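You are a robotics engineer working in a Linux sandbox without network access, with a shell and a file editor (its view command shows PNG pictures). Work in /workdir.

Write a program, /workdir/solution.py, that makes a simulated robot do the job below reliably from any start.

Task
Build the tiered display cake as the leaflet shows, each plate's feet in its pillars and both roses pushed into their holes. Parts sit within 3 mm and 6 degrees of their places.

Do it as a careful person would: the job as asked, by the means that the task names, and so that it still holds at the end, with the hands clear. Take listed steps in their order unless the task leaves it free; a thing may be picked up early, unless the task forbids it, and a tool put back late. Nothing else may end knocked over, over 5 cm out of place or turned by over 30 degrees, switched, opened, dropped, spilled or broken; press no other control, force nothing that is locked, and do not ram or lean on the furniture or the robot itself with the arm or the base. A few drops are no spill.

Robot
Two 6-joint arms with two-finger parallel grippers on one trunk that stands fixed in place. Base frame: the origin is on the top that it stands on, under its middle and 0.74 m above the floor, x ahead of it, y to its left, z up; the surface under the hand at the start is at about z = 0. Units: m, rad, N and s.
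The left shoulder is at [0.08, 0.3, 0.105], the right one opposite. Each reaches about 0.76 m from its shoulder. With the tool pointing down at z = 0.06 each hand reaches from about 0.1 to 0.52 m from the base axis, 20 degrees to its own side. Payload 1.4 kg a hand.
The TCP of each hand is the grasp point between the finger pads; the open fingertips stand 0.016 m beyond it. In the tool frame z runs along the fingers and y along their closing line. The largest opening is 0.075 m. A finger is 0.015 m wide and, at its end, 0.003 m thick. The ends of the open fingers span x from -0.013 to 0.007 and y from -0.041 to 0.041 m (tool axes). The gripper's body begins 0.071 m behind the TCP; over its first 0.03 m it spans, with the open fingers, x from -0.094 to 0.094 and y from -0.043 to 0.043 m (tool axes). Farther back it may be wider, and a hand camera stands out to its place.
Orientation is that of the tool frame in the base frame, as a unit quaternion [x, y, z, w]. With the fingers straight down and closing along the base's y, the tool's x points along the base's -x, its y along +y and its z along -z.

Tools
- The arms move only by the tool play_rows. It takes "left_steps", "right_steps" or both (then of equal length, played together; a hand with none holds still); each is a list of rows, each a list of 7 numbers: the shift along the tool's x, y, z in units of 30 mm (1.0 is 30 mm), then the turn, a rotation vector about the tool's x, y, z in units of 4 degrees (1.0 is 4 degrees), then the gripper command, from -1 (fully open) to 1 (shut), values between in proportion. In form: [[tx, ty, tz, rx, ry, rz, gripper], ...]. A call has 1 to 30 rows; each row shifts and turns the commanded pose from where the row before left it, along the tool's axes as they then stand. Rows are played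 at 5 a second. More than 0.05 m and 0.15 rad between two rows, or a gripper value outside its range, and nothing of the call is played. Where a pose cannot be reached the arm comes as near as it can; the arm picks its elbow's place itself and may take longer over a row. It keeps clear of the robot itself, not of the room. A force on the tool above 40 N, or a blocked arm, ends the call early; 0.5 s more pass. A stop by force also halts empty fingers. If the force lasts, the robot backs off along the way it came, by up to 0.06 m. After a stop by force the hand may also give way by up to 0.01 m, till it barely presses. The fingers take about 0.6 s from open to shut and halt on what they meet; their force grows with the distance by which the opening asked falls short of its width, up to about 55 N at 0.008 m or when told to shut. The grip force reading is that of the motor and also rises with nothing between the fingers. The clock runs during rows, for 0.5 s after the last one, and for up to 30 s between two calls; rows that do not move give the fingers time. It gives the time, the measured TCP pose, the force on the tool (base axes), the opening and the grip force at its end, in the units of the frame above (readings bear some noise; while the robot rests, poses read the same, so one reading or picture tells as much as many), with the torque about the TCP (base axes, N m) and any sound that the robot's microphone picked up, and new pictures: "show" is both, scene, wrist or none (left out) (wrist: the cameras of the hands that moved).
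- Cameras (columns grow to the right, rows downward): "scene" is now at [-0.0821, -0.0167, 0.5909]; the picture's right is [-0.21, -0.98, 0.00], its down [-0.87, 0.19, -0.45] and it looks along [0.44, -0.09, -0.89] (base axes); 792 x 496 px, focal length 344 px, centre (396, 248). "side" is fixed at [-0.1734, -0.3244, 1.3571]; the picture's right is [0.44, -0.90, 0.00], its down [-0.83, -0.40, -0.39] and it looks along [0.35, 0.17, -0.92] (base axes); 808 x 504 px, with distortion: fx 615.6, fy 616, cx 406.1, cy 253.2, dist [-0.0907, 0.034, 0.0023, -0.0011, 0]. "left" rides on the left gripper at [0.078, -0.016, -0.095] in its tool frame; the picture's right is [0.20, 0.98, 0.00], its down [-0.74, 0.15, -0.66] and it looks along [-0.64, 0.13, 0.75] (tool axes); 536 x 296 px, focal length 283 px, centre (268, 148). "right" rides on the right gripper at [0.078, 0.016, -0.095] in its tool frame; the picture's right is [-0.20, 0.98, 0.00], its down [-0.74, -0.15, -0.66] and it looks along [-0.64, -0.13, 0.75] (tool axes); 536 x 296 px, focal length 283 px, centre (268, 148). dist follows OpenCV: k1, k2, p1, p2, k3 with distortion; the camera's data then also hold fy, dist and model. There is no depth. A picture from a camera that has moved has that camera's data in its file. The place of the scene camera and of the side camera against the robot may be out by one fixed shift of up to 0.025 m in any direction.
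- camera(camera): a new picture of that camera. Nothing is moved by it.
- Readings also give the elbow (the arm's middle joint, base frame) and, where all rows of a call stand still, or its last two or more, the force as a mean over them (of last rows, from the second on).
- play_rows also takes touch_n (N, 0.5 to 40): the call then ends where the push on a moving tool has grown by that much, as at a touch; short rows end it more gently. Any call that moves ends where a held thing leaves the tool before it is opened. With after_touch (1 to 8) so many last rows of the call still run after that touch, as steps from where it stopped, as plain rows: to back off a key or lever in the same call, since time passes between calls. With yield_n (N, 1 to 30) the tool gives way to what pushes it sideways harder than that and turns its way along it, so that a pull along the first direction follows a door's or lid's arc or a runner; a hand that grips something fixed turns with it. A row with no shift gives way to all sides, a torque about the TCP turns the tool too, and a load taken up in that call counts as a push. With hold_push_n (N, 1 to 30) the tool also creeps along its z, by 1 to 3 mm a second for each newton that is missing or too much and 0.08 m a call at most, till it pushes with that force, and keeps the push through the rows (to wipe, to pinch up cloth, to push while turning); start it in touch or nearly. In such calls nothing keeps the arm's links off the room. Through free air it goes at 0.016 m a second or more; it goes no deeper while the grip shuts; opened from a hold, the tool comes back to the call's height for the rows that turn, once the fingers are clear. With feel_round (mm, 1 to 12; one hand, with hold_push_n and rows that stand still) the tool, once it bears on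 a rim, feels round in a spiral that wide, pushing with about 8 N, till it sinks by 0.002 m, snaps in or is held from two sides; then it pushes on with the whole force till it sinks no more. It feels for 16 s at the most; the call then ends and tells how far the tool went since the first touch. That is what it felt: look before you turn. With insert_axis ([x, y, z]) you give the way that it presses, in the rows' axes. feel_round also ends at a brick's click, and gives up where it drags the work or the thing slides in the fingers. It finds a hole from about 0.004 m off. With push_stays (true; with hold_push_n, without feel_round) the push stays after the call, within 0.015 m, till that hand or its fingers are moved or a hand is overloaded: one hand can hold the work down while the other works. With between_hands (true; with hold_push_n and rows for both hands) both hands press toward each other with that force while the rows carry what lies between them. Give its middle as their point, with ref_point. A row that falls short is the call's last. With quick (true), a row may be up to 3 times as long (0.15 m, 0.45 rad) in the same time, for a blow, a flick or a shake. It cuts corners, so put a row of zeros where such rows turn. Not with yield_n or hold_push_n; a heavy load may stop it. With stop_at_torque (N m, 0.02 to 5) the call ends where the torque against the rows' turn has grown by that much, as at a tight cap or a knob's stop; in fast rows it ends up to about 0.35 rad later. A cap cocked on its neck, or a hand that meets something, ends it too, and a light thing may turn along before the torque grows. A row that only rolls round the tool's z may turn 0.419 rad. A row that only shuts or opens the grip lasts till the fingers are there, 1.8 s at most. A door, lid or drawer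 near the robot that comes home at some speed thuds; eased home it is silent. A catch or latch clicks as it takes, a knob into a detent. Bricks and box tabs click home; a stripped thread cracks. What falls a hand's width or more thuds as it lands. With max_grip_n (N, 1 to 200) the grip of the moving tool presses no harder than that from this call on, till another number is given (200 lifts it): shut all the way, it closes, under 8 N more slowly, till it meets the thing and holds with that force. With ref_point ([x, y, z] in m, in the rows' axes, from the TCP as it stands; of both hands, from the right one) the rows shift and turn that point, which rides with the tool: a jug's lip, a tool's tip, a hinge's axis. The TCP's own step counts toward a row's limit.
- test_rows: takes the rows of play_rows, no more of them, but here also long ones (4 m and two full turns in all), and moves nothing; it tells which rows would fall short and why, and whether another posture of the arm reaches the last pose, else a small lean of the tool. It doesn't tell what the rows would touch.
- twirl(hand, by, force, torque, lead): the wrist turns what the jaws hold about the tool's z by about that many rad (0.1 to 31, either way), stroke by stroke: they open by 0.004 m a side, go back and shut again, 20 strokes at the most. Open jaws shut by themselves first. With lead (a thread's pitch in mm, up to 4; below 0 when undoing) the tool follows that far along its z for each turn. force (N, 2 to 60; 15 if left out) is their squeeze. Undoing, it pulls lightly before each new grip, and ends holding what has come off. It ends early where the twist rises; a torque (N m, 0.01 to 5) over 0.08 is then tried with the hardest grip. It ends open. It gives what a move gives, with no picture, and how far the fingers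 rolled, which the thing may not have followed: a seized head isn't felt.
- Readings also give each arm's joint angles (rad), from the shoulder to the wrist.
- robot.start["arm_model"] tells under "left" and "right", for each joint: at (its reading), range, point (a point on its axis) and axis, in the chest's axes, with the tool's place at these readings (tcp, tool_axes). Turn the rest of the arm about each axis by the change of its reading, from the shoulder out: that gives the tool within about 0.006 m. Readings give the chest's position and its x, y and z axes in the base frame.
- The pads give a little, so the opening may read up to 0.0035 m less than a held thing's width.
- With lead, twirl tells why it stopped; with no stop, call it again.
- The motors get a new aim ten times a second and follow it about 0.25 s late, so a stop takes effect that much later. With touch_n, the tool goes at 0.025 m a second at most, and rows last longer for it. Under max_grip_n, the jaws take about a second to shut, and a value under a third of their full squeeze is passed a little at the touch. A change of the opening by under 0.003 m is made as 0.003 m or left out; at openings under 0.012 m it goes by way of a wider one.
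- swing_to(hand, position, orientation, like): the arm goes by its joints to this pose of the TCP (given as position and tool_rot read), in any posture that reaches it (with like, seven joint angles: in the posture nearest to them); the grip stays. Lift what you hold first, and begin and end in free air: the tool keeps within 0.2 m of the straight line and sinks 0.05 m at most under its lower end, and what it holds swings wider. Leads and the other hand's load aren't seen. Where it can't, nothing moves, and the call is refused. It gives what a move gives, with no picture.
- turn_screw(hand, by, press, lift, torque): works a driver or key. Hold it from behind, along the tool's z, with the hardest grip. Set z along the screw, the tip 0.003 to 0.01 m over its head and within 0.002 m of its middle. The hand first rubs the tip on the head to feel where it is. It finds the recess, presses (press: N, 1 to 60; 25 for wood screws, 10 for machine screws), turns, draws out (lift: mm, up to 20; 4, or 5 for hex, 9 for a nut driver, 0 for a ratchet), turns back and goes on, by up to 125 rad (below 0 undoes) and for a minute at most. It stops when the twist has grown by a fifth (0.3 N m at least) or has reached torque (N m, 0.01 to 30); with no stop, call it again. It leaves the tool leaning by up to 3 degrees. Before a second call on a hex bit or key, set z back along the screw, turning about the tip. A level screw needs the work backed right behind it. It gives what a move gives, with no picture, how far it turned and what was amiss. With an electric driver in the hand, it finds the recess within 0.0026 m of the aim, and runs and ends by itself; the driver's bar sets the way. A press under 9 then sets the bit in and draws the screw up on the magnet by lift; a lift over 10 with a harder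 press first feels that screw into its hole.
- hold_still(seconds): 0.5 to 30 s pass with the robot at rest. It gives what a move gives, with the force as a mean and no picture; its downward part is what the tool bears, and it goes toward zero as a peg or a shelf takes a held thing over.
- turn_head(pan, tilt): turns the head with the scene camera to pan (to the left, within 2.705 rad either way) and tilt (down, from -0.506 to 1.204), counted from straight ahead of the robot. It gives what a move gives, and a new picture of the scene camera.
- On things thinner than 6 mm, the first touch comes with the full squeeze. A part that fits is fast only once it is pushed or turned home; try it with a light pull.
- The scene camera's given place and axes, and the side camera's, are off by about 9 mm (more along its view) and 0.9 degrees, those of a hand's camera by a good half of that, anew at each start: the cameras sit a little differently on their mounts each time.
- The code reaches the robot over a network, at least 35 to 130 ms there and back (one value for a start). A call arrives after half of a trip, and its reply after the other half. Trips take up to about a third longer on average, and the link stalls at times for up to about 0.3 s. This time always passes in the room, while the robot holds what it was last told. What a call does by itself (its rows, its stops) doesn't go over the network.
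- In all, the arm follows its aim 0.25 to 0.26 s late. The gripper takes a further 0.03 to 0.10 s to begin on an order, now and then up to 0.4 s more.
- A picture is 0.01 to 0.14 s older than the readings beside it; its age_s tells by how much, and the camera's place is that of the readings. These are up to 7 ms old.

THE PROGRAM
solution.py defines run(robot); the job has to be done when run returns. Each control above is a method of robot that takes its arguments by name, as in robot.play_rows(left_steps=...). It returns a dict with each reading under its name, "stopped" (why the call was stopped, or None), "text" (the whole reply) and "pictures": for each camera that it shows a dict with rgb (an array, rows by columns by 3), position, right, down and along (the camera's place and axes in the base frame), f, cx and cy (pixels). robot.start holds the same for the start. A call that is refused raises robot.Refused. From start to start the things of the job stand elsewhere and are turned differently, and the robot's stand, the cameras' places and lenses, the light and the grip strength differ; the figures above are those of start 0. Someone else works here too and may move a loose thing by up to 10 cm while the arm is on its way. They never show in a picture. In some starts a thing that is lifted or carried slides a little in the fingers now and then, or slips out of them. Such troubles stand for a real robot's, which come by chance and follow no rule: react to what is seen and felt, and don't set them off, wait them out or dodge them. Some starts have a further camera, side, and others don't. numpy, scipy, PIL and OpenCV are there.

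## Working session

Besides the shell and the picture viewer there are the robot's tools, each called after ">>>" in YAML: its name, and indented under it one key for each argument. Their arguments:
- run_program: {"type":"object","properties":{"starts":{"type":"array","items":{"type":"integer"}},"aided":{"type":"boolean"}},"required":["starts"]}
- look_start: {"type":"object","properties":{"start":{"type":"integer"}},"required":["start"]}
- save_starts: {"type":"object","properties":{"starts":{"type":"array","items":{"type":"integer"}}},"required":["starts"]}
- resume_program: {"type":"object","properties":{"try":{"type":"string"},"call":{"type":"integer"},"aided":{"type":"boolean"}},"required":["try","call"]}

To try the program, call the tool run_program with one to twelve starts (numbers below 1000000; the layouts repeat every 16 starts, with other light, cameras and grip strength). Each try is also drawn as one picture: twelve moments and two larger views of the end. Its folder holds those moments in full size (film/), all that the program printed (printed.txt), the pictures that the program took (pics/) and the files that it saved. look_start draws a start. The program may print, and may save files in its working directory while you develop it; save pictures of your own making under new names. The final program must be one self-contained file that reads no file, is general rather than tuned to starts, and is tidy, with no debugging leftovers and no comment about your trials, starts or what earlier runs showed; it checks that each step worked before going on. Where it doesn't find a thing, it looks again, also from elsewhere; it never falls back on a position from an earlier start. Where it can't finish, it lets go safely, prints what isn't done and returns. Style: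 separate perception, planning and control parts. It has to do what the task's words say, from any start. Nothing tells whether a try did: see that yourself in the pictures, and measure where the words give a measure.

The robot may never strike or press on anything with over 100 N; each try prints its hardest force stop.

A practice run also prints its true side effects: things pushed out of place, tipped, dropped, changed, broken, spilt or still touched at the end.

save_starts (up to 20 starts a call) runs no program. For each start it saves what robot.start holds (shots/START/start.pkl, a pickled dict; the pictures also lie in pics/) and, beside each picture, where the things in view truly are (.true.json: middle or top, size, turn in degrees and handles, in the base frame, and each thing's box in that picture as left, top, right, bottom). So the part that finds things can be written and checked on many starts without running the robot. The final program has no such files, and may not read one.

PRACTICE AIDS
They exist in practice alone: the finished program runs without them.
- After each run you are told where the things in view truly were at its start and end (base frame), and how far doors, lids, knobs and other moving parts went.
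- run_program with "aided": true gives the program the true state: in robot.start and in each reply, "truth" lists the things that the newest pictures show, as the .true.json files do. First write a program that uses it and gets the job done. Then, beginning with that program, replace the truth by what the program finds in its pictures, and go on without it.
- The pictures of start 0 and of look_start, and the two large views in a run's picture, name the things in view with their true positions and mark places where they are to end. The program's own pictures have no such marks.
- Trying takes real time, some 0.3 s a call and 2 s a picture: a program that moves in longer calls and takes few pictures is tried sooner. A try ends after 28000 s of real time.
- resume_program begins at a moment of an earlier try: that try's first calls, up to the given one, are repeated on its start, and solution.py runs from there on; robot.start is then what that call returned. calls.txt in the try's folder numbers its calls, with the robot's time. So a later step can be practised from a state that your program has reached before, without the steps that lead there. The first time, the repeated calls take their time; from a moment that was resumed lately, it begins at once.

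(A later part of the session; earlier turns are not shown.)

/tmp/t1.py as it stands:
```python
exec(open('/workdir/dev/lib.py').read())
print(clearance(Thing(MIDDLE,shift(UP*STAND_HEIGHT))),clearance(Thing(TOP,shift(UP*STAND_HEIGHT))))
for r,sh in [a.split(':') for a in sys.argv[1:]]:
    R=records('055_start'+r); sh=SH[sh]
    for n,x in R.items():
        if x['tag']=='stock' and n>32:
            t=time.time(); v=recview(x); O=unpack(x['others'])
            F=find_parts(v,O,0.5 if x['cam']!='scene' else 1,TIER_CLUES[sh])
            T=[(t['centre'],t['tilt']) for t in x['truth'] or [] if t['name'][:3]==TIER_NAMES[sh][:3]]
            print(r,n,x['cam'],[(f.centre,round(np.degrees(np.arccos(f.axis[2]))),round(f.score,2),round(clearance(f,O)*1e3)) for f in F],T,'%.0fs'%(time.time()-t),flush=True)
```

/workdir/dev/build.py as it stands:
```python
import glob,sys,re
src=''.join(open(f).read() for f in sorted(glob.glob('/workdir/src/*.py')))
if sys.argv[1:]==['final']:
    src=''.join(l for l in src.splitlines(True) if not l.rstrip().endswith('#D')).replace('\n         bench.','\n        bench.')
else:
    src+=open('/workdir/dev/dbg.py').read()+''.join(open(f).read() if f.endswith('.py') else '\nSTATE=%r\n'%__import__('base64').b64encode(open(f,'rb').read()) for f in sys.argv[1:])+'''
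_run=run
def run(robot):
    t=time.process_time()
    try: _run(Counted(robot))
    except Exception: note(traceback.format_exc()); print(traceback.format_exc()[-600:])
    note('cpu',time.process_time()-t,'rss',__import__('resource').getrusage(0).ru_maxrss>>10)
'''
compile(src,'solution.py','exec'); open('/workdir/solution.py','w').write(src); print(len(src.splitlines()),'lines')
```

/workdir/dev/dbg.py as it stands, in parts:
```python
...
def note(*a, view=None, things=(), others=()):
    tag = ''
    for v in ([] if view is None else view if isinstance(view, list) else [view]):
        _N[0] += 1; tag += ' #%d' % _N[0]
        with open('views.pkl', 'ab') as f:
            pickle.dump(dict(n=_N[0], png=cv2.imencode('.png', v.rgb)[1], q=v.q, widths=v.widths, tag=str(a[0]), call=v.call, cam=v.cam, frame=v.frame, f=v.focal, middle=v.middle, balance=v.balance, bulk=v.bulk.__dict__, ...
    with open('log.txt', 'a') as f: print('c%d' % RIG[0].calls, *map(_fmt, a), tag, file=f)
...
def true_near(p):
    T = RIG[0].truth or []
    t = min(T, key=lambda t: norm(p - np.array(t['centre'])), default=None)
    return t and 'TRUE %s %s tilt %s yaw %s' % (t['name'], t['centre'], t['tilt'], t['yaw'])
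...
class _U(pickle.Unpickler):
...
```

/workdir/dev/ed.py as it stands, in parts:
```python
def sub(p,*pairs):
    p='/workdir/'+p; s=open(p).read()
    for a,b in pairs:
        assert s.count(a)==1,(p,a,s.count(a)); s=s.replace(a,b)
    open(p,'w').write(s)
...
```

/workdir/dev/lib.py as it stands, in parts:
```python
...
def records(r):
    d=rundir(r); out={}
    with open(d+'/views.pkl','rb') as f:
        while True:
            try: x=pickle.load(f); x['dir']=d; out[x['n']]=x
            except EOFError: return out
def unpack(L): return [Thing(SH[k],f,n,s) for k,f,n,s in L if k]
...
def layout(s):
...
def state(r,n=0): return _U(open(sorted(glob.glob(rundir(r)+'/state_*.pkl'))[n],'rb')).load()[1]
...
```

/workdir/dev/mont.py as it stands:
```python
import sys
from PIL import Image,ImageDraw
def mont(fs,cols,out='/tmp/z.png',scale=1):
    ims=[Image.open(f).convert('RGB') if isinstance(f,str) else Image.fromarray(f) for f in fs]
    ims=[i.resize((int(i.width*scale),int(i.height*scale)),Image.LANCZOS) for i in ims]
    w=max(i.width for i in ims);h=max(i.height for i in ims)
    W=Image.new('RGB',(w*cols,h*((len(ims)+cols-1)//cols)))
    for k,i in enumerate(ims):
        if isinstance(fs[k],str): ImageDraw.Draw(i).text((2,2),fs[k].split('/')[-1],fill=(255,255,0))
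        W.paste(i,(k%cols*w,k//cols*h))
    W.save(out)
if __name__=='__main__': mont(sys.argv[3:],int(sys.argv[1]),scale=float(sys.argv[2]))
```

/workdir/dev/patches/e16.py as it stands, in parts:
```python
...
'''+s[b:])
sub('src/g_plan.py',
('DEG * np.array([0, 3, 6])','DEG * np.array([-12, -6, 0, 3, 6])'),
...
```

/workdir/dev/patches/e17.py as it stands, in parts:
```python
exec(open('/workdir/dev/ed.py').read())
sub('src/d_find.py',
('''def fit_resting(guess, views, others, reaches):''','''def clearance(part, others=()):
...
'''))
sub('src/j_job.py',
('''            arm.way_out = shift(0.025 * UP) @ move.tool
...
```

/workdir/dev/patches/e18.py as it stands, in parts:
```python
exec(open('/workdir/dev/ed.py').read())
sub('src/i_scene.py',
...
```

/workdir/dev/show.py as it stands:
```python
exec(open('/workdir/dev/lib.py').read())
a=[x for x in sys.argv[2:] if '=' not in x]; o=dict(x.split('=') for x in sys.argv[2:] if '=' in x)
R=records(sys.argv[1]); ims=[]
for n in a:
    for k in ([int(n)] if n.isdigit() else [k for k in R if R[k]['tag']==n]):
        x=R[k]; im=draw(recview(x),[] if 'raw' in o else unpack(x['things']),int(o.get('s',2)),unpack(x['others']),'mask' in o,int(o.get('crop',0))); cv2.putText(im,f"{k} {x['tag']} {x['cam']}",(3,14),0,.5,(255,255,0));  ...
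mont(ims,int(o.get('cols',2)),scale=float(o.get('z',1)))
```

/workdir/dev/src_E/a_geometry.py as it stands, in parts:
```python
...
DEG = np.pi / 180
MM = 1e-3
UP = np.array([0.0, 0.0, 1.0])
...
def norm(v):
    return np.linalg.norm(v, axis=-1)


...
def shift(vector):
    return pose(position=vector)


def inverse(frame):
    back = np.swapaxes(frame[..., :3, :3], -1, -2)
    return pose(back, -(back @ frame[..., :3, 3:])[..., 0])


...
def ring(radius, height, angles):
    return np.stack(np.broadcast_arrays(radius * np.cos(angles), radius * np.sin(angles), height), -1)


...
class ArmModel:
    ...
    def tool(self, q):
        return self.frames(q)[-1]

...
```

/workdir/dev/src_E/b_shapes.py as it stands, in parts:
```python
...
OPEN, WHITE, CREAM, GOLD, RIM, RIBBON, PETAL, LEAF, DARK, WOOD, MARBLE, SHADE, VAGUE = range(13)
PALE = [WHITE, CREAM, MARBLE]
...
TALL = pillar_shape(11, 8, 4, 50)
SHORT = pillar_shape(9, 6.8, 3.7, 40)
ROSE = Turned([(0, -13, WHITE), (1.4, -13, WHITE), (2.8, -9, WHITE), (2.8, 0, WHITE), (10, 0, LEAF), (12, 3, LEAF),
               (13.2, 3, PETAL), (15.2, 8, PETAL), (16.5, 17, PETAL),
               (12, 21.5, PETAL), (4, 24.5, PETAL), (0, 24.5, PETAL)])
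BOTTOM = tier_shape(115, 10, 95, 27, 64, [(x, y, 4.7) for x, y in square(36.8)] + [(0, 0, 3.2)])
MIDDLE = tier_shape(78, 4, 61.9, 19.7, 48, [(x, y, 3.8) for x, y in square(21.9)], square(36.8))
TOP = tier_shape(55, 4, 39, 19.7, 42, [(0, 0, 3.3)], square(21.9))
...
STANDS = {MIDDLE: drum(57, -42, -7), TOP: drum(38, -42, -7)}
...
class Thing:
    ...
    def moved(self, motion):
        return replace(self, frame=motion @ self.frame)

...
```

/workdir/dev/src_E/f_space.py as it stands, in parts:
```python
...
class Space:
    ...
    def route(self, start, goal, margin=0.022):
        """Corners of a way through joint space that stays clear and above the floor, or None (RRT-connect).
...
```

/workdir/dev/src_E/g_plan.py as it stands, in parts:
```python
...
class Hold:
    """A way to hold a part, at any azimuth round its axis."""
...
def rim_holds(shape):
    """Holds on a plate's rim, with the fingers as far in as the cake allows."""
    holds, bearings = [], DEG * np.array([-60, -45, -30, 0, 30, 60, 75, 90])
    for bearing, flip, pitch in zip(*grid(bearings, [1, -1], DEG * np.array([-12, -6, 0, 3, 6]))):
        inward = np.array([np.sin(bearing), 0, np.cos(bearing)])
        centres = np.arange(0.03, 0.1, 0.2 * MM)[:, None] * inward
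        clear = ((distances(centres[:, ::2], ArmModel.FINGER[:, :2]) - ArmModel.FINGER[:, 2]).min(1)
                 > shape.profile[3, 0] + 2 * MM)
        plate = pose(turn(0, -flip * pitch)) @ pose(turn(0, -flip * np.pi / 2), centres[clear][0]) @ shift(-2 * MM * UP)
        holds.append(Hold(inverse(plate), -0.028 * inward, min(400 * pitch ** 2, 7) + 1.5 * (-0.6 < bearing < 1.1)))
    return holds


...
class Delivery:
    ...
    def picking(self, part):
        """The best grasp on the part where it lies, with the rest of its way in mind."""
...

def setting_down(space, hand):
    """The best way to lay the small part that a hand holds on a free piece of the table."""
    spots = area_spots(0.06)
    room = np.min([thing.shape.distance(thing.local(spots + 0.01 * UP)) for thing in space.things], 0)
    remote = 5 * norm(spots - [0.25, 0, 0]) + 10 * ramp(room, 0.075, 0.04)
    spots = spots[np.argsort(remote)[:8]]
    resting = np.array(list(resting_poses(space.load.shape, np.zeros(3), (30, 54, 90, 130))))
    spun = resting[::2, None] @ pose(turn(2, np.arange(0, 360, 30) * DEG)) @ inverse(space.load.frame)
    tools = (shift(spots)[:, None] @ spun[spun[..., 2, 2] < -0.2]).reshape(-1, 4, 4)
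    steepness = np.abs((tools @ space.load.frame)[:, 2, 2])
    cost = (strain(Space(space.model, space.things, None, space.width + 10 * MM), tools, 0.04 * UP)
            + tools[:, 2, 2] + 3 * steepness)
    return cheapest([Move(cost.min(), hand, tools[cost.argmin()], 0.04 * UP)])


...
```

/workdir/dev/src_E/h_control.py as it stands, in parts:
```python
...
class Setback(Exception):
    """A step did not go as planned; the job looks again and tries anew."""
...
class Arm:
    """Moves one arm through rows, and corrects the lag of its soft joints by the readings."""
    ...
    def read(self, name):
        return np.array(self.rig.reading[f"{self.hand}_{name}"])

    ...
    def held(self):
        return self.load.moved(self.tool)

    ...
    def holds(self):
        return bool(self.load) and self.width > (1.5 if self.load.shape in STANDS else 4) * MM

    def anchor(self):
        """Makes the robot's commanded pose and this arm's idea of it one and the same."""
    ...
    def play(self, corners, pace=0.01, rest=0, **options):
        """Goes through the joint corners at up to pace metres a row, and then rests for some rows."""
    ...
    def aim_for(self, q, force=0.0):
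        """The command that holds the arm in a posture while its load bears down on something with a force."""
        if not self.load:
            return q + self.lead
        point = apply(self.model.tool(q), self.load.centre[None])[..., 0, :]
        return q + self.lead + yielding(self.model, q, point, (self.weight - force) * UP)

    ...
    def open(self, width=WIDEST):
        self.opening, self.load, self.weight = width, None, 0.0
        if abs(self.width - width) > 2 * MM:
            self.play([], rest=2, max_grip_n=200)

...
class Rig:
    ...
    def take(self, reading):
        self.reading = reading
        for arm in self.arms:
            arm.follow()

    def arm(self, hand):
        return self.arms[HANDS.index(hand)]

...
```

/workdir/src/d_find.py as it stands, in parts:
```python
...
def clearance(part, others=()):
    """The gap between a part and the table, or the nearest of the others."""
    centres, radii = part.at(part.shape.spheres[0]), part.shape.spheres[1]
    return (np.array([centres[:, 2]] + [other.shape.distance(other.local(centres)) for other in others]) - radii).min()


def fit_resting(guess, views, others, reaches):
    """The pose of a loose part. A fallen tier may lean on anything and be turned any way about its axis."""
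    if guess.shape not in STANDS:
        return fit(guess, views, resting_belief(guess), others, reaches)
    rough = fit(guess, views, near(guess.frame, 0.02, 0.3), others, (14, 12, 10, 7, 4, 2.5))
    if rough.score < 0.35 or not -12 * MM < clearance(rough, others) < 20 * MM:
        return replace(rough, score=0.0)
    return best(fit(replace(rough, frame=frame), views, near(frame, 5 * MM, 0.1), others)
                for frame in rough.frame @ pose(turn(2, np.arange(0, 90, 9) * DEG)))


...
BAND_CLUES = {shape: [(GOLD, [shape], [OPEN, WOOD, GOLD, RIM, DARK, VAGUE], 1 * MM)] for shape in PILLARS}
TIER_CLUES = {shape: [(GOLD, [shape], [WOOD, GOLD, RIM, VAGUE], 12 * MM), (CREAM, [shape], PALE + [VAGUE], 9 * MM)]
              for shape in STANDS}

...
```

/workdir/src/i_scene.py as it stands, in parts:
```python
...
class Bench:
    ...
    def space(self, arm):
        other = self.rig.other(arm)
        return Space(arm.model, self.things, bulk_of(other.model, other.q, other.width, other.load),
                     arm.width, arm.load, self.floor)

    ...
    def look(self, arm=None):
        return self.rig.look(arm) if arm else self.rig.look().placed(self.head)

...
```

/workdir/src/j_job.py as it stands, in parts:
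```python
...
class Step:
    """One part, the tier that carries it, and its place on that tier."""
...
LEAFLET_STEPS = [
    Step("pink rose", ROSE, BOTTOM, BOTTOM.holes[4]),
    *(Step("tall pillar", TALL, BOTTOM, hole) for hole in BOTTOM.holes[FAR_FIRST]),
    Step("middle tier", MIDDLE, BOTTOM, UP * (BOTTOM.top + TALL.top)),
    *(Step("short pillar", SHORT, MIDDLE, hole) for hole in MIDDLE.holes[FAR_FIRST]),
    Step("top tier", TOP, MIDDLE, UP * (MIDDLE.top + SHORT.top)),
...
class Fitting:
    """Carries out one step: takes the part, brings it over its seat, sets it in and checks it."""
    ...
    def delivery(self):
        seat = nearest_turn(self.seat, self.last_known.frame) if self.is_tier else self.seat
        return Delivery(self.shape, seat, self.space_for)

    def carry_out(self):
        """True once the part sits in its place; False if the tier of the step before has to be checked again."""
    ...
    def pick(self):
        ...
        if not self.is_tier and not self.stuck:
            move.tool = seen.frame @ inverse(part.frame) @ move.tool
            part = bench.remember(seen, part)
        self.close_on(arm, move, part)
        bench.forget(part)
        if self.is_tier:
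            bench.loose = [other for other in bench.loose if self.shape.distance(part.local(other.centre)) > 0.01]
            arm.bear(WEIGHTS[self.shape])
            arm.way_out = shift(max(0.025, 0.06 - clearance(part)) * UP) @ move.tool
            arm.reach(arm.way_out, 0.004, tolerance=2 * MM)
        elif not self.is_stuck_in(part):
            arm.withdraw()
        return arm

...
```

```bash
cd /workdir; cat > /tmp/t2.py <<'E'
exec(open('/workdir/dev/lib.py').read())
for r in ('89','94','104','101','106'):
    R=records('056_start'+r); last=None
    for n,x in R.items():
        T=sorted((t['name'][:3],t['centre'],t['tilt']) for t in x['truth'] or [] if t['name'][:3] in('top','mid'))
        if T!=last and n>29: print(r,n,'c',x['call'],x['tag'],T)
        last=T
        if n>44: break
E
python3 /tmp/t2.py;  cut -c1-200 runs/056_start101/log.txt | sed -n '/HACK dropped/,$p' | head -30
```

```text
89 44 c 117 stock [('mid', [0.36, -0.331, 0.045], 19), ('top', [0.458, -0.405, 0.06], 0)]
94 33 c 90 stock [('mid', [0.367, -0.385, 0.045], 19), ('top', [0.517, -0.481, 0.042], 29)]
94 38 c 113 held [('mid', [0.406, 0.192, 0.155], 1), ('top', [0.517, -0.481, 0.042], 29)]
94 42 c 141 held [('mid', [0.309, -0.197, 0.166], 1), ('top', [0.517, -0.481, 0.042], 29)]
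94 44 c 149 held [('mid', [0.31, -0.2, 0.145], 0), ('top', [0.517, -0.481, 0.042], 29)]
104 33 c 94 stock [('mid', [0.405, -0.31, 0.038], 14), ('top', [0.51, -0.444, 0.042], 29)]
101 33 c 88 stock [('mid', [0.262, -0.512, 0.059], 6), ('top', [0.379, -0.449, 0.039], 153)]
106 33 c 93 stock [('mid', [0.352, -0.23, 0.045], 20), ('top', [0.461, -0.306, 0.06], 0)]
106 38 c 115 held [('mid', [0.441, 0.175, 0.171], 1), ('top', [0.461, -0.306, 0.06], 0)]
106 42 c 151 held [('mid', [0.308, -0.049, 0.169], 1), ('top', [0.461, -0.306, 0.06], 0)]
106 44 c 157 held [('mid', [0.31, -0.049, 0.145], 0), ('top', [0.461, -0.306, 0.06], 0)]
c81 HACK dropped < [ 0.458  -0.4243  0.1756] tilt 3.4 az -70 s 0.66> 
c81 anchoring right [ 0.5  0.8  0.  -1.7  0.1 -0.4] 0.805 
c82 SETBACK the held thing left the tool  
c85 checkpoint 10 fallen < [ 0.4575 -0.425   0.1774] tilt 3.5 az -68 s 0.66> 
c88 stock [<red rose [ 0.576  -0.3597  0.0131] tilt 53.2 az -152 s 0.86>]  #33
c90 stock [<pink rose [0.2019 0.2408 0.019 ] tilt 0.0 az -65 s 0.92> <pink rose [ 0.2308 -0.54    0.0126] tilt 53.9 az 88 s 0.55> <pink rose [ 0.3667 -0.4563  0.012 ] tilt 56.8 az -160 s 0.46> <red ro
c92 stock []  #35
c94 stock [<top tier [0.3126 0.1491 0.0852] tilt 98.0 az 90 s 0.64> <pink rose [0.2019 0.2393 0.0188] tilt 0.0 az 85 s 0.55>]  #36
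c96 stock [<pink rose [0.2027 0.2395 0.0195] tilt 0.1 az -52 s 0.75>]  #37
c98 stock [<tall pillar [0.1255 0.1274 0.0281] tilt 0.3 az 143 s 0.67> <short pillar [ 0.14   -0.0333  0.0103] tilt 90.8 az 127 s 0.77> <tall pillar [0.1967 0.1132 0.0291] tilt 0.1 az 39 s 0.68> <tall
c100 anchoring left [-0.7  0.1 -0.3  0.4  0.4 -0.5] 0 
c102 stock [<pink rose [0.2021 0.2393 0.0192] tilt 0.0 az -149 s 0.81>]  #39
c102 SETBACK it is not where it was  
c104 stock [<pink rose [0.2019 0.2408 0.019 ] tilt 0.0 az -64 s 0.92> <pink rose [ 0.238  -0.5204  0.0122] tilt 55.2 az 68 s 0.57> <pink rose [ 0.3665 -0.4602  0.0121] tilt 57.6 az -156 s 0.42> <pink 
c106 stock []  #41
c108 stock [<short pillar [ 0.244  -0.0254  0.0058] tilt 91.0 az -80 s 0.67> <tall pillar [0.4527 0.1136 0.029 ] tilt 0.5 az -7 s 0.64> <short pillar [0.4139 0.0115 0.0085] tilt 89.9 az -96 s 0.64> <t
c111 stock [<short pillar [ 0.4233 -0.073   0.0093] tilt 91.1 az 6 s 0.82> <short pillar [0.4144 0.0132 0.0086] tilt 91.6 az -95 s 0.75> <tall pillar [0.4544 0.1238 0.0309] tilt 179.5 az 84 s 0.48>]  
c113 stock [<top tier [ 0.5167 -0.2058  0.1114] tilt 122.5 az -92 s 0.49> <short pillar [0.4137 0.0092 0.0086] tilt 90.0 az 85 s 0.67> <short pillar [ 0.423  -0.0724  0.01  ] tilt 89.9 az 3 s 0.70>]  
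c115 stock []  #45
c117 stock [<short pillar [ 0.4228 -0.0724  0.0091] tilt 90.0 az 5 s 0.80>]  #46
c120 stock []  #47
c120 SETBACK it is not where it was  
c122 stock [<top tier [ 0.3936 -0.4431  0.0682] tilt 27.4 az 24 s 0.44>]  #48
c124 stock []  #49
c126 stock [<pink rose [0.2016 0.2388 0.0188] tilt 0.0 az -94 s 0.58> <tall pillar [0.1959 0.1122 0.0284] tilt 1.0 az -113 s 0.59> <tall pillar [0.125  0.1263 0.0286] tilt 1.4 az -152 s 0.59>]  #50
c128 stock [<top tier [0.36   0.0809 0.0756] tilt 113.1 az 0 s 0.55> <tall pillar [0.4507 0.114  0.0281] tilt 0.9 az -90 s 0.55> <short pillar [0.4129 0.011  0.006 ] tilt 91.8 az -95 s 0.50>]  #51
c130 stock [<short pillar [ 0.246  -0.0189  0.0143] tilt 91.7 az -80 s 0.52> <tall pillar [0.1955 0.113  0.0291] tilt 1.5 az -141 s 0.66> <short pillar [0.4142 0.0123 0.0064] tilt 90.7 az -95 s 0.56>]
c133 stock [<tall pillar [0.4547 0.1199 0.0336] tilt 178.3 az -145 s 0.67> <short pillar [0.4142 0.0132 0.0102] tilt 90.0 az -95 s 0.84> <tall pillar [ 0.1929 -0.0877  0.0278] tilt 1.3 az -143 s 0.68>
c135 stock [<tall pillar [0.4513 0.1153 0.0302] tilt 0.3 az -112 s 0.50>]  #54
c135 SETBACK it is not where it was  
```

```bash
cd /workdir; python3 dev/show.py 056_start101 33 48 49 36 s=1 cols=2 z=1.3
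```

```text
(no output)
```

View /tmp/z.png

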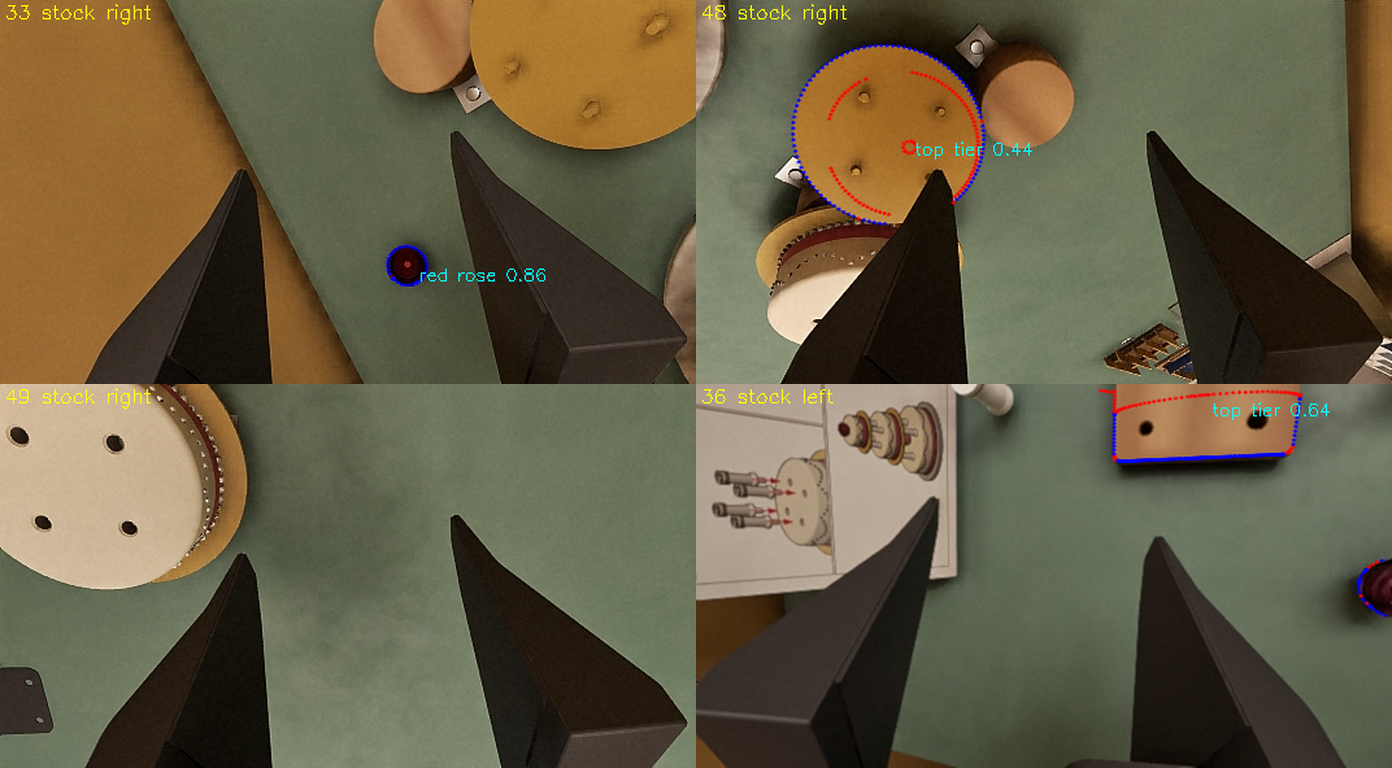

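```bash
cd /workdir; cat > /tmp/e19.py <<'E'
exec(open('/workdir/dev/ed.py').read())
sub('src/d_find.py',
('''TIER_CLUES = {shape: [(GOLD, [shape], [WOOD, GOLD, RIM, VAGUE], 12 * MM), (CREAM, [shape], PALE + [VAGUE], 9 * MM)]
              for shape in STANDS}''','''TIER_CLUES = {shape: [(GOLD, [shape], [GOLD, RIM, WOOD, VAGUE], 12 * MM),
                      (CREAM, [shape], PALE + [WOOD, VAGUE], 9 * MM)] for shape in STANDS}'''),
('''    if rough.score < 0.35 or not -12 * MM < clearance(rough, others) < 20 * MM:
''','''    if rough.score < 0.35 or clearance(rough) < -12 * MM or clearance(rough, others) > 20 * MM:
'''))
sub('src/g_plan.py',
('''def setting_down(space, hand):''','''def lifting(tier, others):
    """The way by which a tier gets free: straight up, or slantwise from under something that overhangs it."""
    rise = max(0.025, 0.06 - clearance(tier))

    def freedom(way):
        gaps = [clearance(tier.moved(shift(share * way)), others) for share in (0.2, 0.4, 0.7, 1.0)]
        return np.minimum(gaps, 3 * MM).sum() - 0.1 * norm(way)

    return max(ring(rise * np.repeat([0, 0.5, 1], [1, 12, 12]), rise, np.arange(25) * 30 * DEG), key=freedom)


def setting_down(space, hand):'''))
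sub('src/j_job.py',
('''shift(max(0.025, 0.06 - clearance(part)) * UP)''','''shift(lifting(part, bench.fixtures))'''))
E
python3 /tmp/e19.py; cp /tmp/e19.py dev/patches; sed -i 's/055_start/056_start/' /tmp/t1.py; sed -i 's/n>32/32<n<51/' /tmp/t1.py
cat > /tmp/t3.py <<'E'
exec(open('/workdir/dev/lib.py').read())
for s in range(16):
    th,loose=layout(s)
    print([lifting(th[sh],[t for k,t in th.items() if k is not sh]) for sh in STANDS],end=' ') if s<4 else 0
src=open('/workdir/src/g_plan.py').read()
for r in ('056_start102','056_start104','055_start102','056_start89'):
    b=state(r,-1); R=records(r); x=[x for x in R.values() if x['tag']=='located'][0]; part=unpack(x['things'])[0]; O=unpack(x['others'])
    b.loose=[o for o in O if o.shape in (ROSE,TALL,SHORT)]; b.tiers[part.shape]=part
    print(r,part.centre,part.axis,'lift',lifting(part,[t for t in b.fixtures if t is not part]))
    if r[-2:]=='89': break
    for P in ('[-20, -12, -6, 0, 3, 6]','[-30, -20, -12, -6, 0, 3, 6, 20, 30]','[-42, -30, -20, -12, -6, 0, 3, 6, 20, 30, 42]'):
        exec(src.replace('[-12, -6, 0, 3, 6]',P)); t=time.time()
        LEAFLET_STEPS[10] = Step("top tier", TOP, BOTTOM, UP * 0.202)
        f=Fitting(b,5 if part.shape is MIDDLE else 10); m=f.delivery().picking(part)
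        print('  ',P,m and (m.hand,round(m.cost,1),m.opening,m.tool[:3,2],np.degrees(np.arcsin(m.tool[:3,2]@part.axis)).round()),'%.0fs'%(time.time()-t),flush=True)
E
(timeout 560 python3 /tmp/t1.py 101:TOP > /tmp/o1 2>&1 &  timeout 560 python3 /tmp/t3.py > /tmp/o2 2>&1; wait); cat /tmp/o1 /tmp/o2
```

```text
0.035 0.035
101 33 right [] [([0.379, -0.449, 0.039], 153)] 14s
101 34 scene [(array([ 0.38 , -0.448,  0.041]), 154, 0.5, -20), (array([ 0.232, -0.493,  0.069]), 21, 0.46, -32)] [([0.379, -0.449, 0.039], 153)] 16s
101 35 left [] [([0.379, -0.449, 0.039], 153)] 19s
101 36 left [] [([0.379, -0.449, 0.039], 153)] 4s
101 37 left [] [([0.379, -0.449, 0.039], 153)] 4s
101 38 right [] [([0.379, -0.449, 0.039], 153)] 14s
101 39 left [] [([0.379, -0.449, 0.039], 153)] 13s
101 40 scene [(array([ 0.38 , -0.449,  0.041]), 154, 0.49, -20), (array([ 0.236, -0.503,  0.057]), 17, np.float64(0.44), -26)] [([0.379, -0.449, 0.039], 153)] 17s
101 41 left [] [([0.379, -0.449, 0.039], 153)] 15s
101 42 right [] [([0.379, -0.449, 0.039], 153)] 12s
101 43 right [] [([0.379, -0.449, 0.039], 153)] 13s
101 44 right [(array([ 0.517, -0.206,  0.111]), 122, 0.49, -2)] [([0.379, -0.449, 0.039], 153)] 8s
101 45 right [] [([0.379, -0.449, 0.039], 153)] 12s
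101 46 right [] [([0.379, -0.449, 0.039], 153)] 10s
101 47 right [(array([ 0.38 , -0.45 ,  0.039]), 153, 0.59, -19)] [([0.379, -0.449, 0.039], 153)] 4s
101 48 right [(array([ 0.381, -0.449,  0.04 ]), 154, 0.7, -18)] [([0.379, -0.449, 0.039], 153)] 5s
101 49 right [] [([0.379, -0.449, 0.039], 153)] 18s
101 50 left [] [([0.379, -0.449, 0.039], 153)] 17s
[array([0.   , 0.   , 0.025]), array([0.   , 0.   , 0.025])] [array([0.   , 0.   , 0.025]), array([0.   , 0.   , 0.025])] [array([0.   , 0.   , 0.025]), array([0.   , 0.   , 0.025])] [array([0.   , 0.   , 0.025]), array([0.   , 0.   , 0.025])] 056_start102 [ 0.402 -0.34   0.025] [ 0.008 -0.004 -1.   ] lift [0.    0.    0.063]
   [-20, -12, -6, 0, 3, 6] ('left', np.float64(15.0), np.float64(0.026), array([ 0.435, -0.836, -0.335]), np.float64(20.0)) 6s
   [-30, -20, -12, -6, 0, 3, 6, 20, 30] ('left', np.float64(15.0), np.float64(0.026), array([ 0.435, -0.836, -0.335]), np.float64(20.0)) 9s
   [-42, -30, -20, -12, -6, 0, 3, 6, 20, 30, 42] ('right', np.float64(8.0), np.float64(0.026), array([ 0.338,  0.662, -0.669]), np.float64(42.0)) 10s
056_start104 [ 0.404 -0.308  0.039] [-0.102  0.209  0.973] lift [0.015 0.026 0.059]
   [-20, -12, -6, 0, 3, 6] None 4s
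   [-30, -20, -12, -6, 0, 3, 6, 20, 30] ('right', np.float64(12.7), np.float64(0.026), array([ 0.418,  0.775, -0.474]), np.float64(-20.0)) 9s
   [-42, -30, -20, -12, -6, 0, 3, 6, 20, 30, 42] ('right', np.float64(12.7), np.float64(0.026), array([ 0.418,  0.775, -0.474]), np.float64(-20.0)) 12s
055_start102 [ 0.366 -0.363  0.029] [-0.069 -0.085 -0.994] lift [0.053 0.03  0.061]
   [-20, -12, -6, 0, 3, 6] None 7s
   [-30, -20, -12, -6, 0, 3, 6, 20, 30] ('right', np.float64(10.3), np.float64(0.018000000000000002), array([ 0.388,  0.707, -0.591]), np.float64(30.0)) 10s
   [-42, -30, -20, -12, -6, 0, 3, 6, 20, 30, 42] ('right', np.float64(8.1), np.float64(0.026), array([ 0.067, -0.79 , -0.61 ]), np.float64(42.0)) 12s
056_start89 [ 0.359 -0.331  0.045] [0.209 0.249 0.946] lift [-0.059  0.     0.059]
```

```bash
cd /workdir; cat > /tmp/e20.py <<'E'
exec(open('/workdir/dev/ed.py').read())
sub('src/g_plan.py',
('''    """Holds on a plate's rim, with the fingers as far in as the cake allows."""''',
 '''    """Holds on a plate's rim, with the fingers as far in as the cake allows. Pitched fingers tip it as they close."""'''),
('[-12, -6, 0, 3, 6]','[-30, -20, -12, -6, 0, 3, 6, 20, 30]'),
('''        holds.append(Hold(inverse(plate), -0.028 * inward, min(400 * pitch ** 2, 7) + 1.5 * (-0.6 < bearing < 1.1)))
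''','''        dislike = min(400 * pitch ** 2, 40 * abs(pitch)) + 1.5 * (-0.6 < bearing < 1.1)
        holds.append(Hold(inverse(plate), -0.028 * inward, dislike))
'''))
E
python3 /tmp/e20.py; cp /tmp/e20.py dev/patches
cat > dev/mkfallen.py <<'E'
import sys,glob,base64
S=[]
for r in sys.argv[1:]:
    f=sorted(glob.glob(f'/workdir/runs/{r}/state_*.pkl'))[1]; print(f); S.append(base64.b64encode(open(f,'rb').read()))
open('/workdir/dev/hack_fallen.py','w').write('''
STATES=%r
def run(robot):
    import io, base64
    RIG[0].calls, bench, n, _, last = min((_U(io.BytesIO(base64.b64decode(s))).load() for s in STATES), key=lambda s: norm(np.array(s[1].rig.reading['right_position']) - robot.start['right_position']))
    bench.rig.take(RIG[0].start)
    LEAFLET_STEPS[10] = Step("top tier", TOP, BOTTOM, UP * 0.202); Fitting.ATTEMPTS = 6
    def push_home(self, arm):
        bench.look(); note('HACK over seat', arm.held, true_near(arm.held.centre))
        print('over seat', true_near(arm.held.centre)); raise KeyboardInterrupt
    Fitting.line_up = push_home
    f = Fitting(bench, n); f.last_known, f.fallen = last, True
    try: f.carry_out()
    except (KeyboardInterrupt, Setback) as e: print('end', e)
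'''%S)
E
python3 dev/mkfallen.py 056_start102 056_start104 055_start102 056_start101 056_start89; python3 dev/build.py dev/hack_fallen.py; for r in 056_start102 056_start104 055_start102 056_start101 056_start89; do grep -m1 fallen runs/$r/log.txt | cut -c1-40; done; sed -n 85,95p runs/056_start102/calls.txt | cut -c1-100
```

```text
/workdir/runs/056_start102/state_0095.pkl
/workdir/runs/056_start104/state_0091.pkl
/workdir/runs/055_start102/state_0092.pkl
/workdir/runs/056_start101/state_0085.pkl
/workdir/runs/056_start89/state_0114.pkl
2569 lines
c95 checkpoint 10 fallen < [ 0.4546 -0.4
c91 checkpoint 5 fallen < [ 0.3552 -0.39
c92 checkpoint 10 fallen < [ 0.4605 -0.4
c85 checkpoint 10 fallen < [ 0.4575 -0.4
c114 checkpoint 5 fallen < [ 0.3104 -0.3
85 201.7 s play_rows
86 203.3 s play_rows
87 204.4 s play_rows
88 206.4 s play_rows
89 212.1 s play_rows
90 213.5 s play_rows
91 215.1 s play_rows
92 215.8 s swing_to
93 217.0 s play_rows
94 220.2 s play_rows
95 220.2 s camera
```

>>> resume_program:
  try: "056_start102"
  call: 95
  aided: true

```text
start 102: the program ran to its end; ended at 375 s after 52 calls; force stops 0; side effects: cake top is still touched; picture: runs/057_start102/film.png
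truly, at the start (base frame, m): middle cake tier middle [0.29, -0.45, 0.063], turned -90.0 degrees; top cake tier middle [0.455, -0.455, 0.06], turned -90.0 degrees; tall pillar middle [0.134, 0.028, 0.032], turned 113.0 degrees; short pillar middle [0.333, 0.308, 0.009], turned -151.0 degrees; tall pillar middle [0.413, 0.137, 0.032], turned -141.0 degrees; short pillar middle [0.195, -0.033, 0.009], turned 25.0 degrees; tall pillar middle [0.296, 0.268, 0.011], turned 175.0 degrees; short pillar middle [0.197, 0.098, 0.009], turned 174.0 degrees; tall pillar middle [0.118, 0.205, 0.032], turned -74.0 degrees; short pillar middle [0.407, -0.017, 0.009], turned -52.0 degrees; pink sugar rose middle [0.202, 0.17, 0.019], turned -132.0 degrees; red sugar rose middle [0.397, 0.065, 0.019], turned -177.0 degrees; bottom cake tier middle [0.31, -0.2, 0.032], turned -90.0 degrees; leaflet middle [0.566, 0.125, 0.133], turned -94.0 degrees
truly, at the end (base frame, m): middle cake tier middle [0.29, -0.45, 0.063], turned -90.0 degrees; top cake tier middle [0.306, -0.2, 0.256], turned -90.0 degrees; tall pillar middle [0.134, 0.028, 0.032], turned 113.0 degrees; short pillar middle [0.333, 0.308, 0.009], turned -151.0 degrees; tall pillar middle [0.413, 0.137, 0.032], turned -141.0 degrees; short pillar middle [0.195, -0.033, 0.009], turned 25.0 degrees; tall pillar middle [0.296, 0.268, 0.011], turned 175.0 degrees; short pillar middle [0.197, 0.098, 0.009], turned 174.0 degrees; tall pillar middle [0.118, 0.205, 0.032], turned -74.0 degrees; short pillar middle [0.407, -0.017, 0.009], turned -52.0 degrees; pink sugar rose middle [0.202, 0.17, 0.019], turned -132.0 degrees; red sugar rose middle [0.397, 0.065, 0.019], turned -177.0 degrees; bottom cake tier middle [0.31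, -0.2, 0.032], turned -90.0 degrees; leaflet middle [0.566, 0.125, 0.133], turned -94.0 degrees
top tier: the left hand did not get hold of it
top tier: a straight move of the left arm leaves its reach
over seat TRUE top cake tier [0.306, -0.2, 0.256] tilt 0 yaw -90.0
end
```

>>> resume_program:
  try: "056_start104"
  call: 91
  aided: true

```text
start 104: the program ran to its end; ended at 481 s after 67 calls; force stops 0; side effects: cake middle is still touched; picture: runs/058_start104/film.png
truly, at the start (base frame, m): middle cake tier middle [0.29, -0.4, 0.063], turned -90.0 degrees; top cake tier middle [0.455, -0.405, 0.06], turned -90.0 degrees; tall pillar middle [0.192, 0.196, 0.032], turned -58.0 degrees; short pillar middle [0.254, 0.291, 0.009], turned -20.0 degrees; tall pillar middle [0.144, 0.233, 0.011], turned 94.0 degrees; short pillar middle [0.158, 0.122, 0.009], turned -30.0 degrees; tall pillar middle [0.346, 0.377, 0.032], turned -79.0 degrees; short pillar middle [0.33, -0.007, 0.009], turned -95.0 degrees; tall pillar middle [0.457, -0.194, 0.032], turned 80.0 degrees; short pillar middle [0.417, 0.017, 0.009], turned 30.0 degrees; pink sugar rose middle [0.402, 0.314, 0.019], turned -77.0 degrees; red sugar rose middle [0.424, 0.242, 0.019], turned -108.0 degrees; bottom cake tier middle [0.31, -0.15, 0.032], turned -90.0 degrees; leaflet middle [0.578, 0.122, 0.133], turned -93.0 degrees
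truly, at the end (base frame, m): middle cake tier middle [0.31, -0.151, 0.169], turned -91.0 degrees; top cake tier middle [0.51, -0.444, 0.042], turned -93.0 degrees; tall pillar middle [0.192, 0.196, 0.032], turned -58.0 degrees; short pillar middle [0.254, 0.291, 0.009], turned -20.0 degrees; tall pillar middle [0.144, 0.233, 0.011], turned 94.0 degrees; short pillar middle [0.158, 0.122, 0.009], turned -30.0 degrees; tall pillar middle [0.346, 0.377, 0.032], turned -79.0 degrees; short pillar middle [0.33, -0.007, 0.009], turned -95.0 degrees; tall pillar middle [0.483, -0.156, 0.011], turned 152.0 degrees; short pillar middle [0.417, 0.017, 0.009], turned 30.0 degrees; pink sugar rose middle [0.402, 0.314, 0.019], turned -77.0 degrees; red sugar rose middle [0.424, 0.242, 0.019], turned -108.0 degrees; bottom cake tier middle [0.31, -0.15, 0.032], turned -90.0 degrees; leaflet middle [0.578, 0.122, 0.133], turned -93.0 degrees
over seat TRUE middle cake tier [0.31, -0.151, 0.169] tilt 1 yaw -91.0
end
```

>>> resume_program:
  try: "055_start102"
  call: 92
  aided: true

```text
start 102: the program ran to its end; ended at 467 s after 87 calls; force stops 0; side effects: cake top is still touched; picture: runs/059_start102/film.png
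truly, at the start (base frame, m): middle cake tier middle [0.29, -0.45, 0.063], turned -90.0 degrees; top cake tier middle [0.455, -0.455, 0.06], turned -90.0 degrees; tall pillar middle [0.134, 0.028, 0.032], turned 113.0 degrees; short pillar middle [0.333, 0.308, 0.009], turned -151.0 degrees; tall pillar middle [0.413, 0.137, 0.032], turned -141.0 degrees; short pillar middle [0.195, -0.033, 0.009], turned 25.0 degrees; tall pillar middle [0.296, 0.268, 0.011], turned 175.0 degrees; short pillar middle [0.197, 0.098, 0.009], turned 174.0 degrees; tall pillar middle [0.118, 0.205, 0.032], turned -74.0 degrees; short pillar middle [0.407, -0.017, 0.009], turned -52.0 degrees; pink sugar rose middle [0.202, 0.17, 0.019], turned -132.0 degrees; red sugar rose middle [0.397, 0.065, 0.019], turned -177.0 degrees; bottom cake tier middle [0.31, -0.2, 0.032], turned -90.0 degrees; leaflet middle [0.566, 0.125, 0.133], turned -94.0 degrees
truly, at the end (base frame, m): middle cake tier middle [0.279, -0.464, 0.062], turned -90.0 degrees; top cake tier middle [0.308, -0.2, 0.254], turned -92.0 degrees; tall pillar middle [0.134, 0.028, 0.032], turned 113.0 degrees; short pillar middle [0.333, 0.308, 0.009], turned -151.0 degrees; tall pillar middle [0.413, 0.137, 0.032], turned -141.0 degrees; short pillar middle [0.195, -0.033, 0.009], turned 25.0 degrees; tall pillar middle [0.296, 0.268, 0.011], turned 175.0 degrees; short pillar middle [0.197, 0.098, 0.009], turned 174.0 degrees; tall pillar middle [0.118, 0.205, 0.032], turned -74.0 degrees; short pillar middle [0.407, -0.017, 0.009], turned -52.0 degrees; pink sugar rose middle [0.202, 0.17, 0.019], turned -132.0 degrees; red sugar rose middle [0.397, 0.065, 0.019], turned -177.0 degrees; bottom cake tier middle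 [0.31, -0.2, 0.032], turned -90.0 degrees; leaflet middle [0.566, 0.125, 0.133], turned -94.0 degrees
top tier: the right hand did not get hold of it
over seat TRUE top cake tier [0.308, -0.2, 0.254] tilt 1 yaw -92.0
end
```

```bash
cd /workdir; for r in 057_start102 058_start104 059_start102; do echo == $r; cut -c1-210 runs/$r/log.txt | grep -E "pick|gripped|SETBACK|located|onward|held|closing" | head -24; done; grep -A6 -m1 " grip " runs/059_start102/trace.txt | cut -c1-220
```

```text
== 057_start102
c102 located <top tier [ 0.4024 -0.3399  0.0258] tilt 179.7 az 38 s 0.49> <top tier [ 0.4021 -0.3402  0.0253] tilt 179.6 az -25 s 0.51> TRUE top cake tier [0.402, -0.339, 0.025] tilt 180 yaw -117.0  #3 #4
c102 pick left 20.9 0.026 [ 0.4156 -0.8446 -0.3375] [ 0.      0.9397  0.342   0.0512 -0.0019 -0.0007] 
c110 closing [ 0.6873  0.4888  3.1936 -0.0781 -0.0448  0.116 ] 
c111 gripped 0 
c112 SETBACK the left hand did not get hold of it  
c117 tier located <top tier [ 0.3899 -0.3468  0.0252] tilt 179.7 az -24 s 0.53> TRUE top cake tier [0.389, -0.347, 0.025] tilt 180 yaw -116.0  #6
c117 pick left 23 0.026 [ 0.0325 -0.94   -0.3397] [-0.      0.9397  0.342   0.0295 -0.0194  0.0473] 
c130 closing [-1.0313 -0.0484  0.1124  0.0547 -0.1736 -0.1682] 
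c131 gripped 0.0031 
c132 SETBACK a straight move of the left arm leaves its reach  
c133 onward left 0.412 False [-0.4687 -0.8833  0.004 ] [ 0.3058 -0.1401  0.2038] 
c144 held <top tier [ 0.3066 -0.2012  0.2557] tilt 0.1 az -161 s 0.58> [-3.2131  0.0047  0.3713  0.151  -0.1814 -0.0971] TRUE top cake tier [0.306, -0.2, 0.256] tilt 0 yaw -90.0 [0.68 0.52]  #9 #10
== 058_start104
c101 located <middle tier [ 0.4052 -0.3084  0.0391] tilt 13.7 az 116 s 0.76> <middle tier [ 0.4042 -0.3083  0.0392] tilt 13.6 az 116 s 0.79> TRUE middle cake tier [0.405, -0.31, 0.038] tilt 14 yaw -60.0  #4 #5
c101 pick right 19.6 0.026 [ 0.4176  0.7742 -0.4755] [ 0.      0.9397 -0.342   0.      0.0263  0.0781] 
c110 closing [-0.3327 -0.5925  0.2005  0.1536  0.027  -0.3073] 
c111 gripped 0.005 
c114 onward left 4.18 True [ 0.8136 -0.5815 -0.    ] [0.4515 0.2291 0.1365] 
c123 held <middle tier [0.4017 0.1768 0.1524] tilt 2.2 az 85 s 0.72> [-6.0831  6.5546 -1.5564 -2.0268  0.5316  4.6501] TRUE middle cake tier [0.402, 0.177, 0.152] tilt 2 yaw -37.0 [0.81 0.64]  #7 #8
c123 onward left 4.26 True [ 0.8618 -0.5072 -0.    ] [0.4144 0.1969 0.1531] 
c130 held <middle tier [0.3756 0.1331 0.1714] tilt 0.6 az 85 s 0.65> [-0.6421  0.1627 -1.1621 -0.6592  0.1885  0.0735] TRUE middle cake tier [0.376, 0.133, 0.172] tilt 0 yaw -40.0 [0.75 0.55]  #9 #10
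c136 held <middle tier [0.3758 0.1336 0.171 ] tilt 0.8 az 108 s 0.62> [ 0.3761  0.4257 -0.4672 -0.2047 -0.2927  0.819 ] TRUE middle cake tier [0.376, 0.133, 0.171] tilt 0 yaw -40.0 [0.52 0.74]  #11 #12
c139 closing [ 0.055   0.3812 -0.8534 -0.0771  0.0517 -0.2349] 
c140 gripped 0.0034 
c144 onward left 0 False [ 0.1768 -0.9843 -0.    ] [ 0.3819 -0.1364  0.116 ] 
c155 held <middle tier [ 0.3098 -0.1499  0.1693] tilt 0.8 az -163 s 0.68> [-0.1224 -0.3414 -0.7608  0.2464 -0.3652 -0.8258] TRUE middle cake tier [0.31, -0.151, 0.169] tilt 1 yaw -91.0 [0.74 0.62]  #13 #14
== 059_start102
c100 located <top tier [ 0.3698 -0.3595  0.0308] tilt 134.1 az 43 s 0.48> <top tier [ 0.3666 -0.3624  0.0291] tilt 174.4 az -128 s 0.49> TRUE top cake tier [0.366, -0.362, 0.028] tilt 174 yaw -124.0  #3 #4
c100 pick right 24.2 0.018 [ 0.3937  0.7121 -0.5813] [ 0.     -0.866   0.5     0.0512  0.0017 -0.001 ] 
c110 closing [-0.2649  0.4107  0.2295 -0.1115 -0.0979  0.1675] 
c111 gripped 0 
c112 SETBACK the right hand did not get hold of it  
c116 tier located <top tier [ 0.3579 -0.3558  0.029 ] tilt 174.4 az -125 s 0.52> TRUE top cake tier [0.357, -0.356, 0.028] tilt 174 yaw -128.0  #6
c116 pick right 24.9 0.026 [ 0.2848  0.7631 -0.5801] [ 0.     -0.866   0.5     0.051   0.0086  0.0108] 
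c128 closing [-0.5508  0.478  -0.1618  0.2695  0.3801 -0.0457] 
c129 gripped 0.0034 
c131 onward right 2.21 False [ 0.9915 -0.1291  0.0188] [ 0.3031 -0.1519  0.2038] 
c140 held <top tier [ 0.3101 -0.2077  0.255 ] tilt 1.1 az -161 s 0.44> [ 0.315  -6.7633  1.6432 -0.0963 -1.2028  5.3979] TRUE top cake tier [0.309, -0.209, 0.255] tilt 1 yaw -172.0 [0.58 0.32]  #9 #10
c140 onward left 5.16 True [ 0.736 -0.677  0.   ] [0.4705 0.2256 0.1339] 
c148 held <top tier [0.4443 0.1771 0.1911] tilt 7.4 az -136 s 0.53> [ 0.7874 -0.4848 -3.3054 -0.3007  0.2841  1.3978] TRUE top cake tier [0.445, 0.178, 0.192] tilt 8 yaw -91.0 [0.7 0.4]  #11 #12
c148 onward left 5.15 True [ 0.5641 -0.8257  0.    ] [0.4287 0.1416 0.1326] 
c154 held <top tier [0.386  0.1129 0.1478] tilt 0.6 az 49 s 0.56> [-0.2433  0.3155  0.6215 -0.2561  0.0395  0.7241] TRUE top cake tier [0.387, 0.113, 0.148] tilt 0 yaw -95.0 [0.55 0.56]  #13 #14
c159 held <top tier [0.388  0.1127 0.1472] tilt 0.6 az 90 s 0.38> [ 2.1287 -0.272  -0.6884 -0.1953 -0.3587  1.4801] TRUE top cake tier [0.387, 0.113, 0.148] tilt 0 yaw -95.0 [0.29 0.43]  #15 #16
c161 closing [-0.5764 -0.2585 -0.2814 -0.1278  0.0776  0.0607] 
c162 gripped 0.0031 
c166 onward left 1 False [ 0.6469 -0.7626  0.    ] [ 0.35   -0.1673  0.204 ] 
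c176 held <top tier [ 0.3079 -0.2007  0.2534] tilt 0.9 az -122 s 0.56> [-1.8845  0.4821 -1.2164  0.6643 -0.5292 -1.6211] TRUE top cake tier [0.308, -0.2, 0.254] tilt 1 yaw -92.0 [0.63 0.49]  #17 #18
c111 right grip [ 411.9 -387.1   44.5] lead [ 1.4 -1.3  4.9 -0.4 -0.9 -0.2] q [-35.  36.  92.  60.  54.  -9.] [-0.1 -0.9  0.1 -0.3  0.2  0.1] F [ 0.2  0.1 -0.8] w 0.0
c112 right open [ 412.3 -387.4   44.9] lead [ 1.  -1.1  4.5 -0.4 -0.9 -0.2] q [-35.  36.  92.  60.  54.  -9.] [-0.1 -0.9  0.2 -0.4  0.2  0.1] F [ 0.   0.8 -0.4] w 0.0179
c113 right glide [ 436.2 -400.9   44.6] lead [ 1.5  0.3  3.9 -0.2 -0.5  0.3] q [-35.  42.  82.  63.  54.  -8.] [ 0.1 -0.2 -0.6  0.5  0.1 -0.2] F [-2.3  1.7 -0.2] w 0.0179
c114 right travel [ 350.2 -348.5  130.4] lead [ 0.4  0.2  2.9 -0.5 -0.7 -0.2] q [-26.   7. 100.  71.  18.  49.] [ 0.1 -0.8  0.1 -0.3 -0.2  0.4] F [ 0.2 -0.4 -0.3] w 0.0179
c115 right open [ 349.6 -348.6  130.2] lead [ 1.   0.4  3.2 -0.5 -1.   0.1] q [-26.   7. 100.  72.  18.  50.] [ 0.1 -0.8  0.1 -0.4  0.   0. ] F [-0.1  0.1  0.6] w 0.0746
c117 right open [ 349.6 -348.6  130.2] lead [ 1.   0.4  3.2 -0.5 -1.   0.1] q [-26.   7. 100.  72.  18.  50.] [ 0.1 -0.8  0.1 -0.4  0.   0. ] F [0.5 0.1 0.6] w 0.0263
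c118 right travel [ 426.8 -400.1   47.1] lead [-0.1 -2.6  3.4 -0.3 -0.5 -0.4] q [-34.  48.  72.  79.  52. -21.] [-0.4 -0.6  0.1 -0.1  0.1  0. ] F [-1.4  2.2  0.4] w 0.0263
```

```bash
cd /workdir; cat > dev/hack_fall.py <<'E'

_travel = Arm.travel; _rng = np.random.default_rng(); _armed = [MIDDLE if _rng.random() < 0.55 else TOP]; _left = [_rng.uniform(0.03, 0.9 if _armed[0] is MIDDLE else 0.3)]
def travel(self, space, goal, pace=0.03):
    if self.load and _armed and self.load.shape is _armed[0] and (way := space.route(self.q, goal)):
        way = [self.q] + way
        Q = np.concatenate([np.linspace(a, b, 2 + int(norm(a - b) / 0.03)) for a, b in zip(way, way[1:])])
        gone = np.cumsum(np.r_[0, norm(np.diff(self.model.tool(Q)[:, :3, 3], axis=0))])
        if gone[-1] > _left[0]:
            _armed.pop(0)
            self.play(self.aim_for(Q[gone <= _left[0]][::2]), pace, rest=1)
            self.opening = 0.016; self.play([], rest=4); self.opening = 0.0; self.play([], rest=4)
            note('HACK dropped', self.held); self.anchor()
            raise Setback('the held thing left the tool')
        _left[0] -= gone[-1]
    _travel(self, space, goal, pace)
Arm.travel = travel
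E
python3 dev/build.py dev/hack_fall.py
```

```text
2571 lines
```

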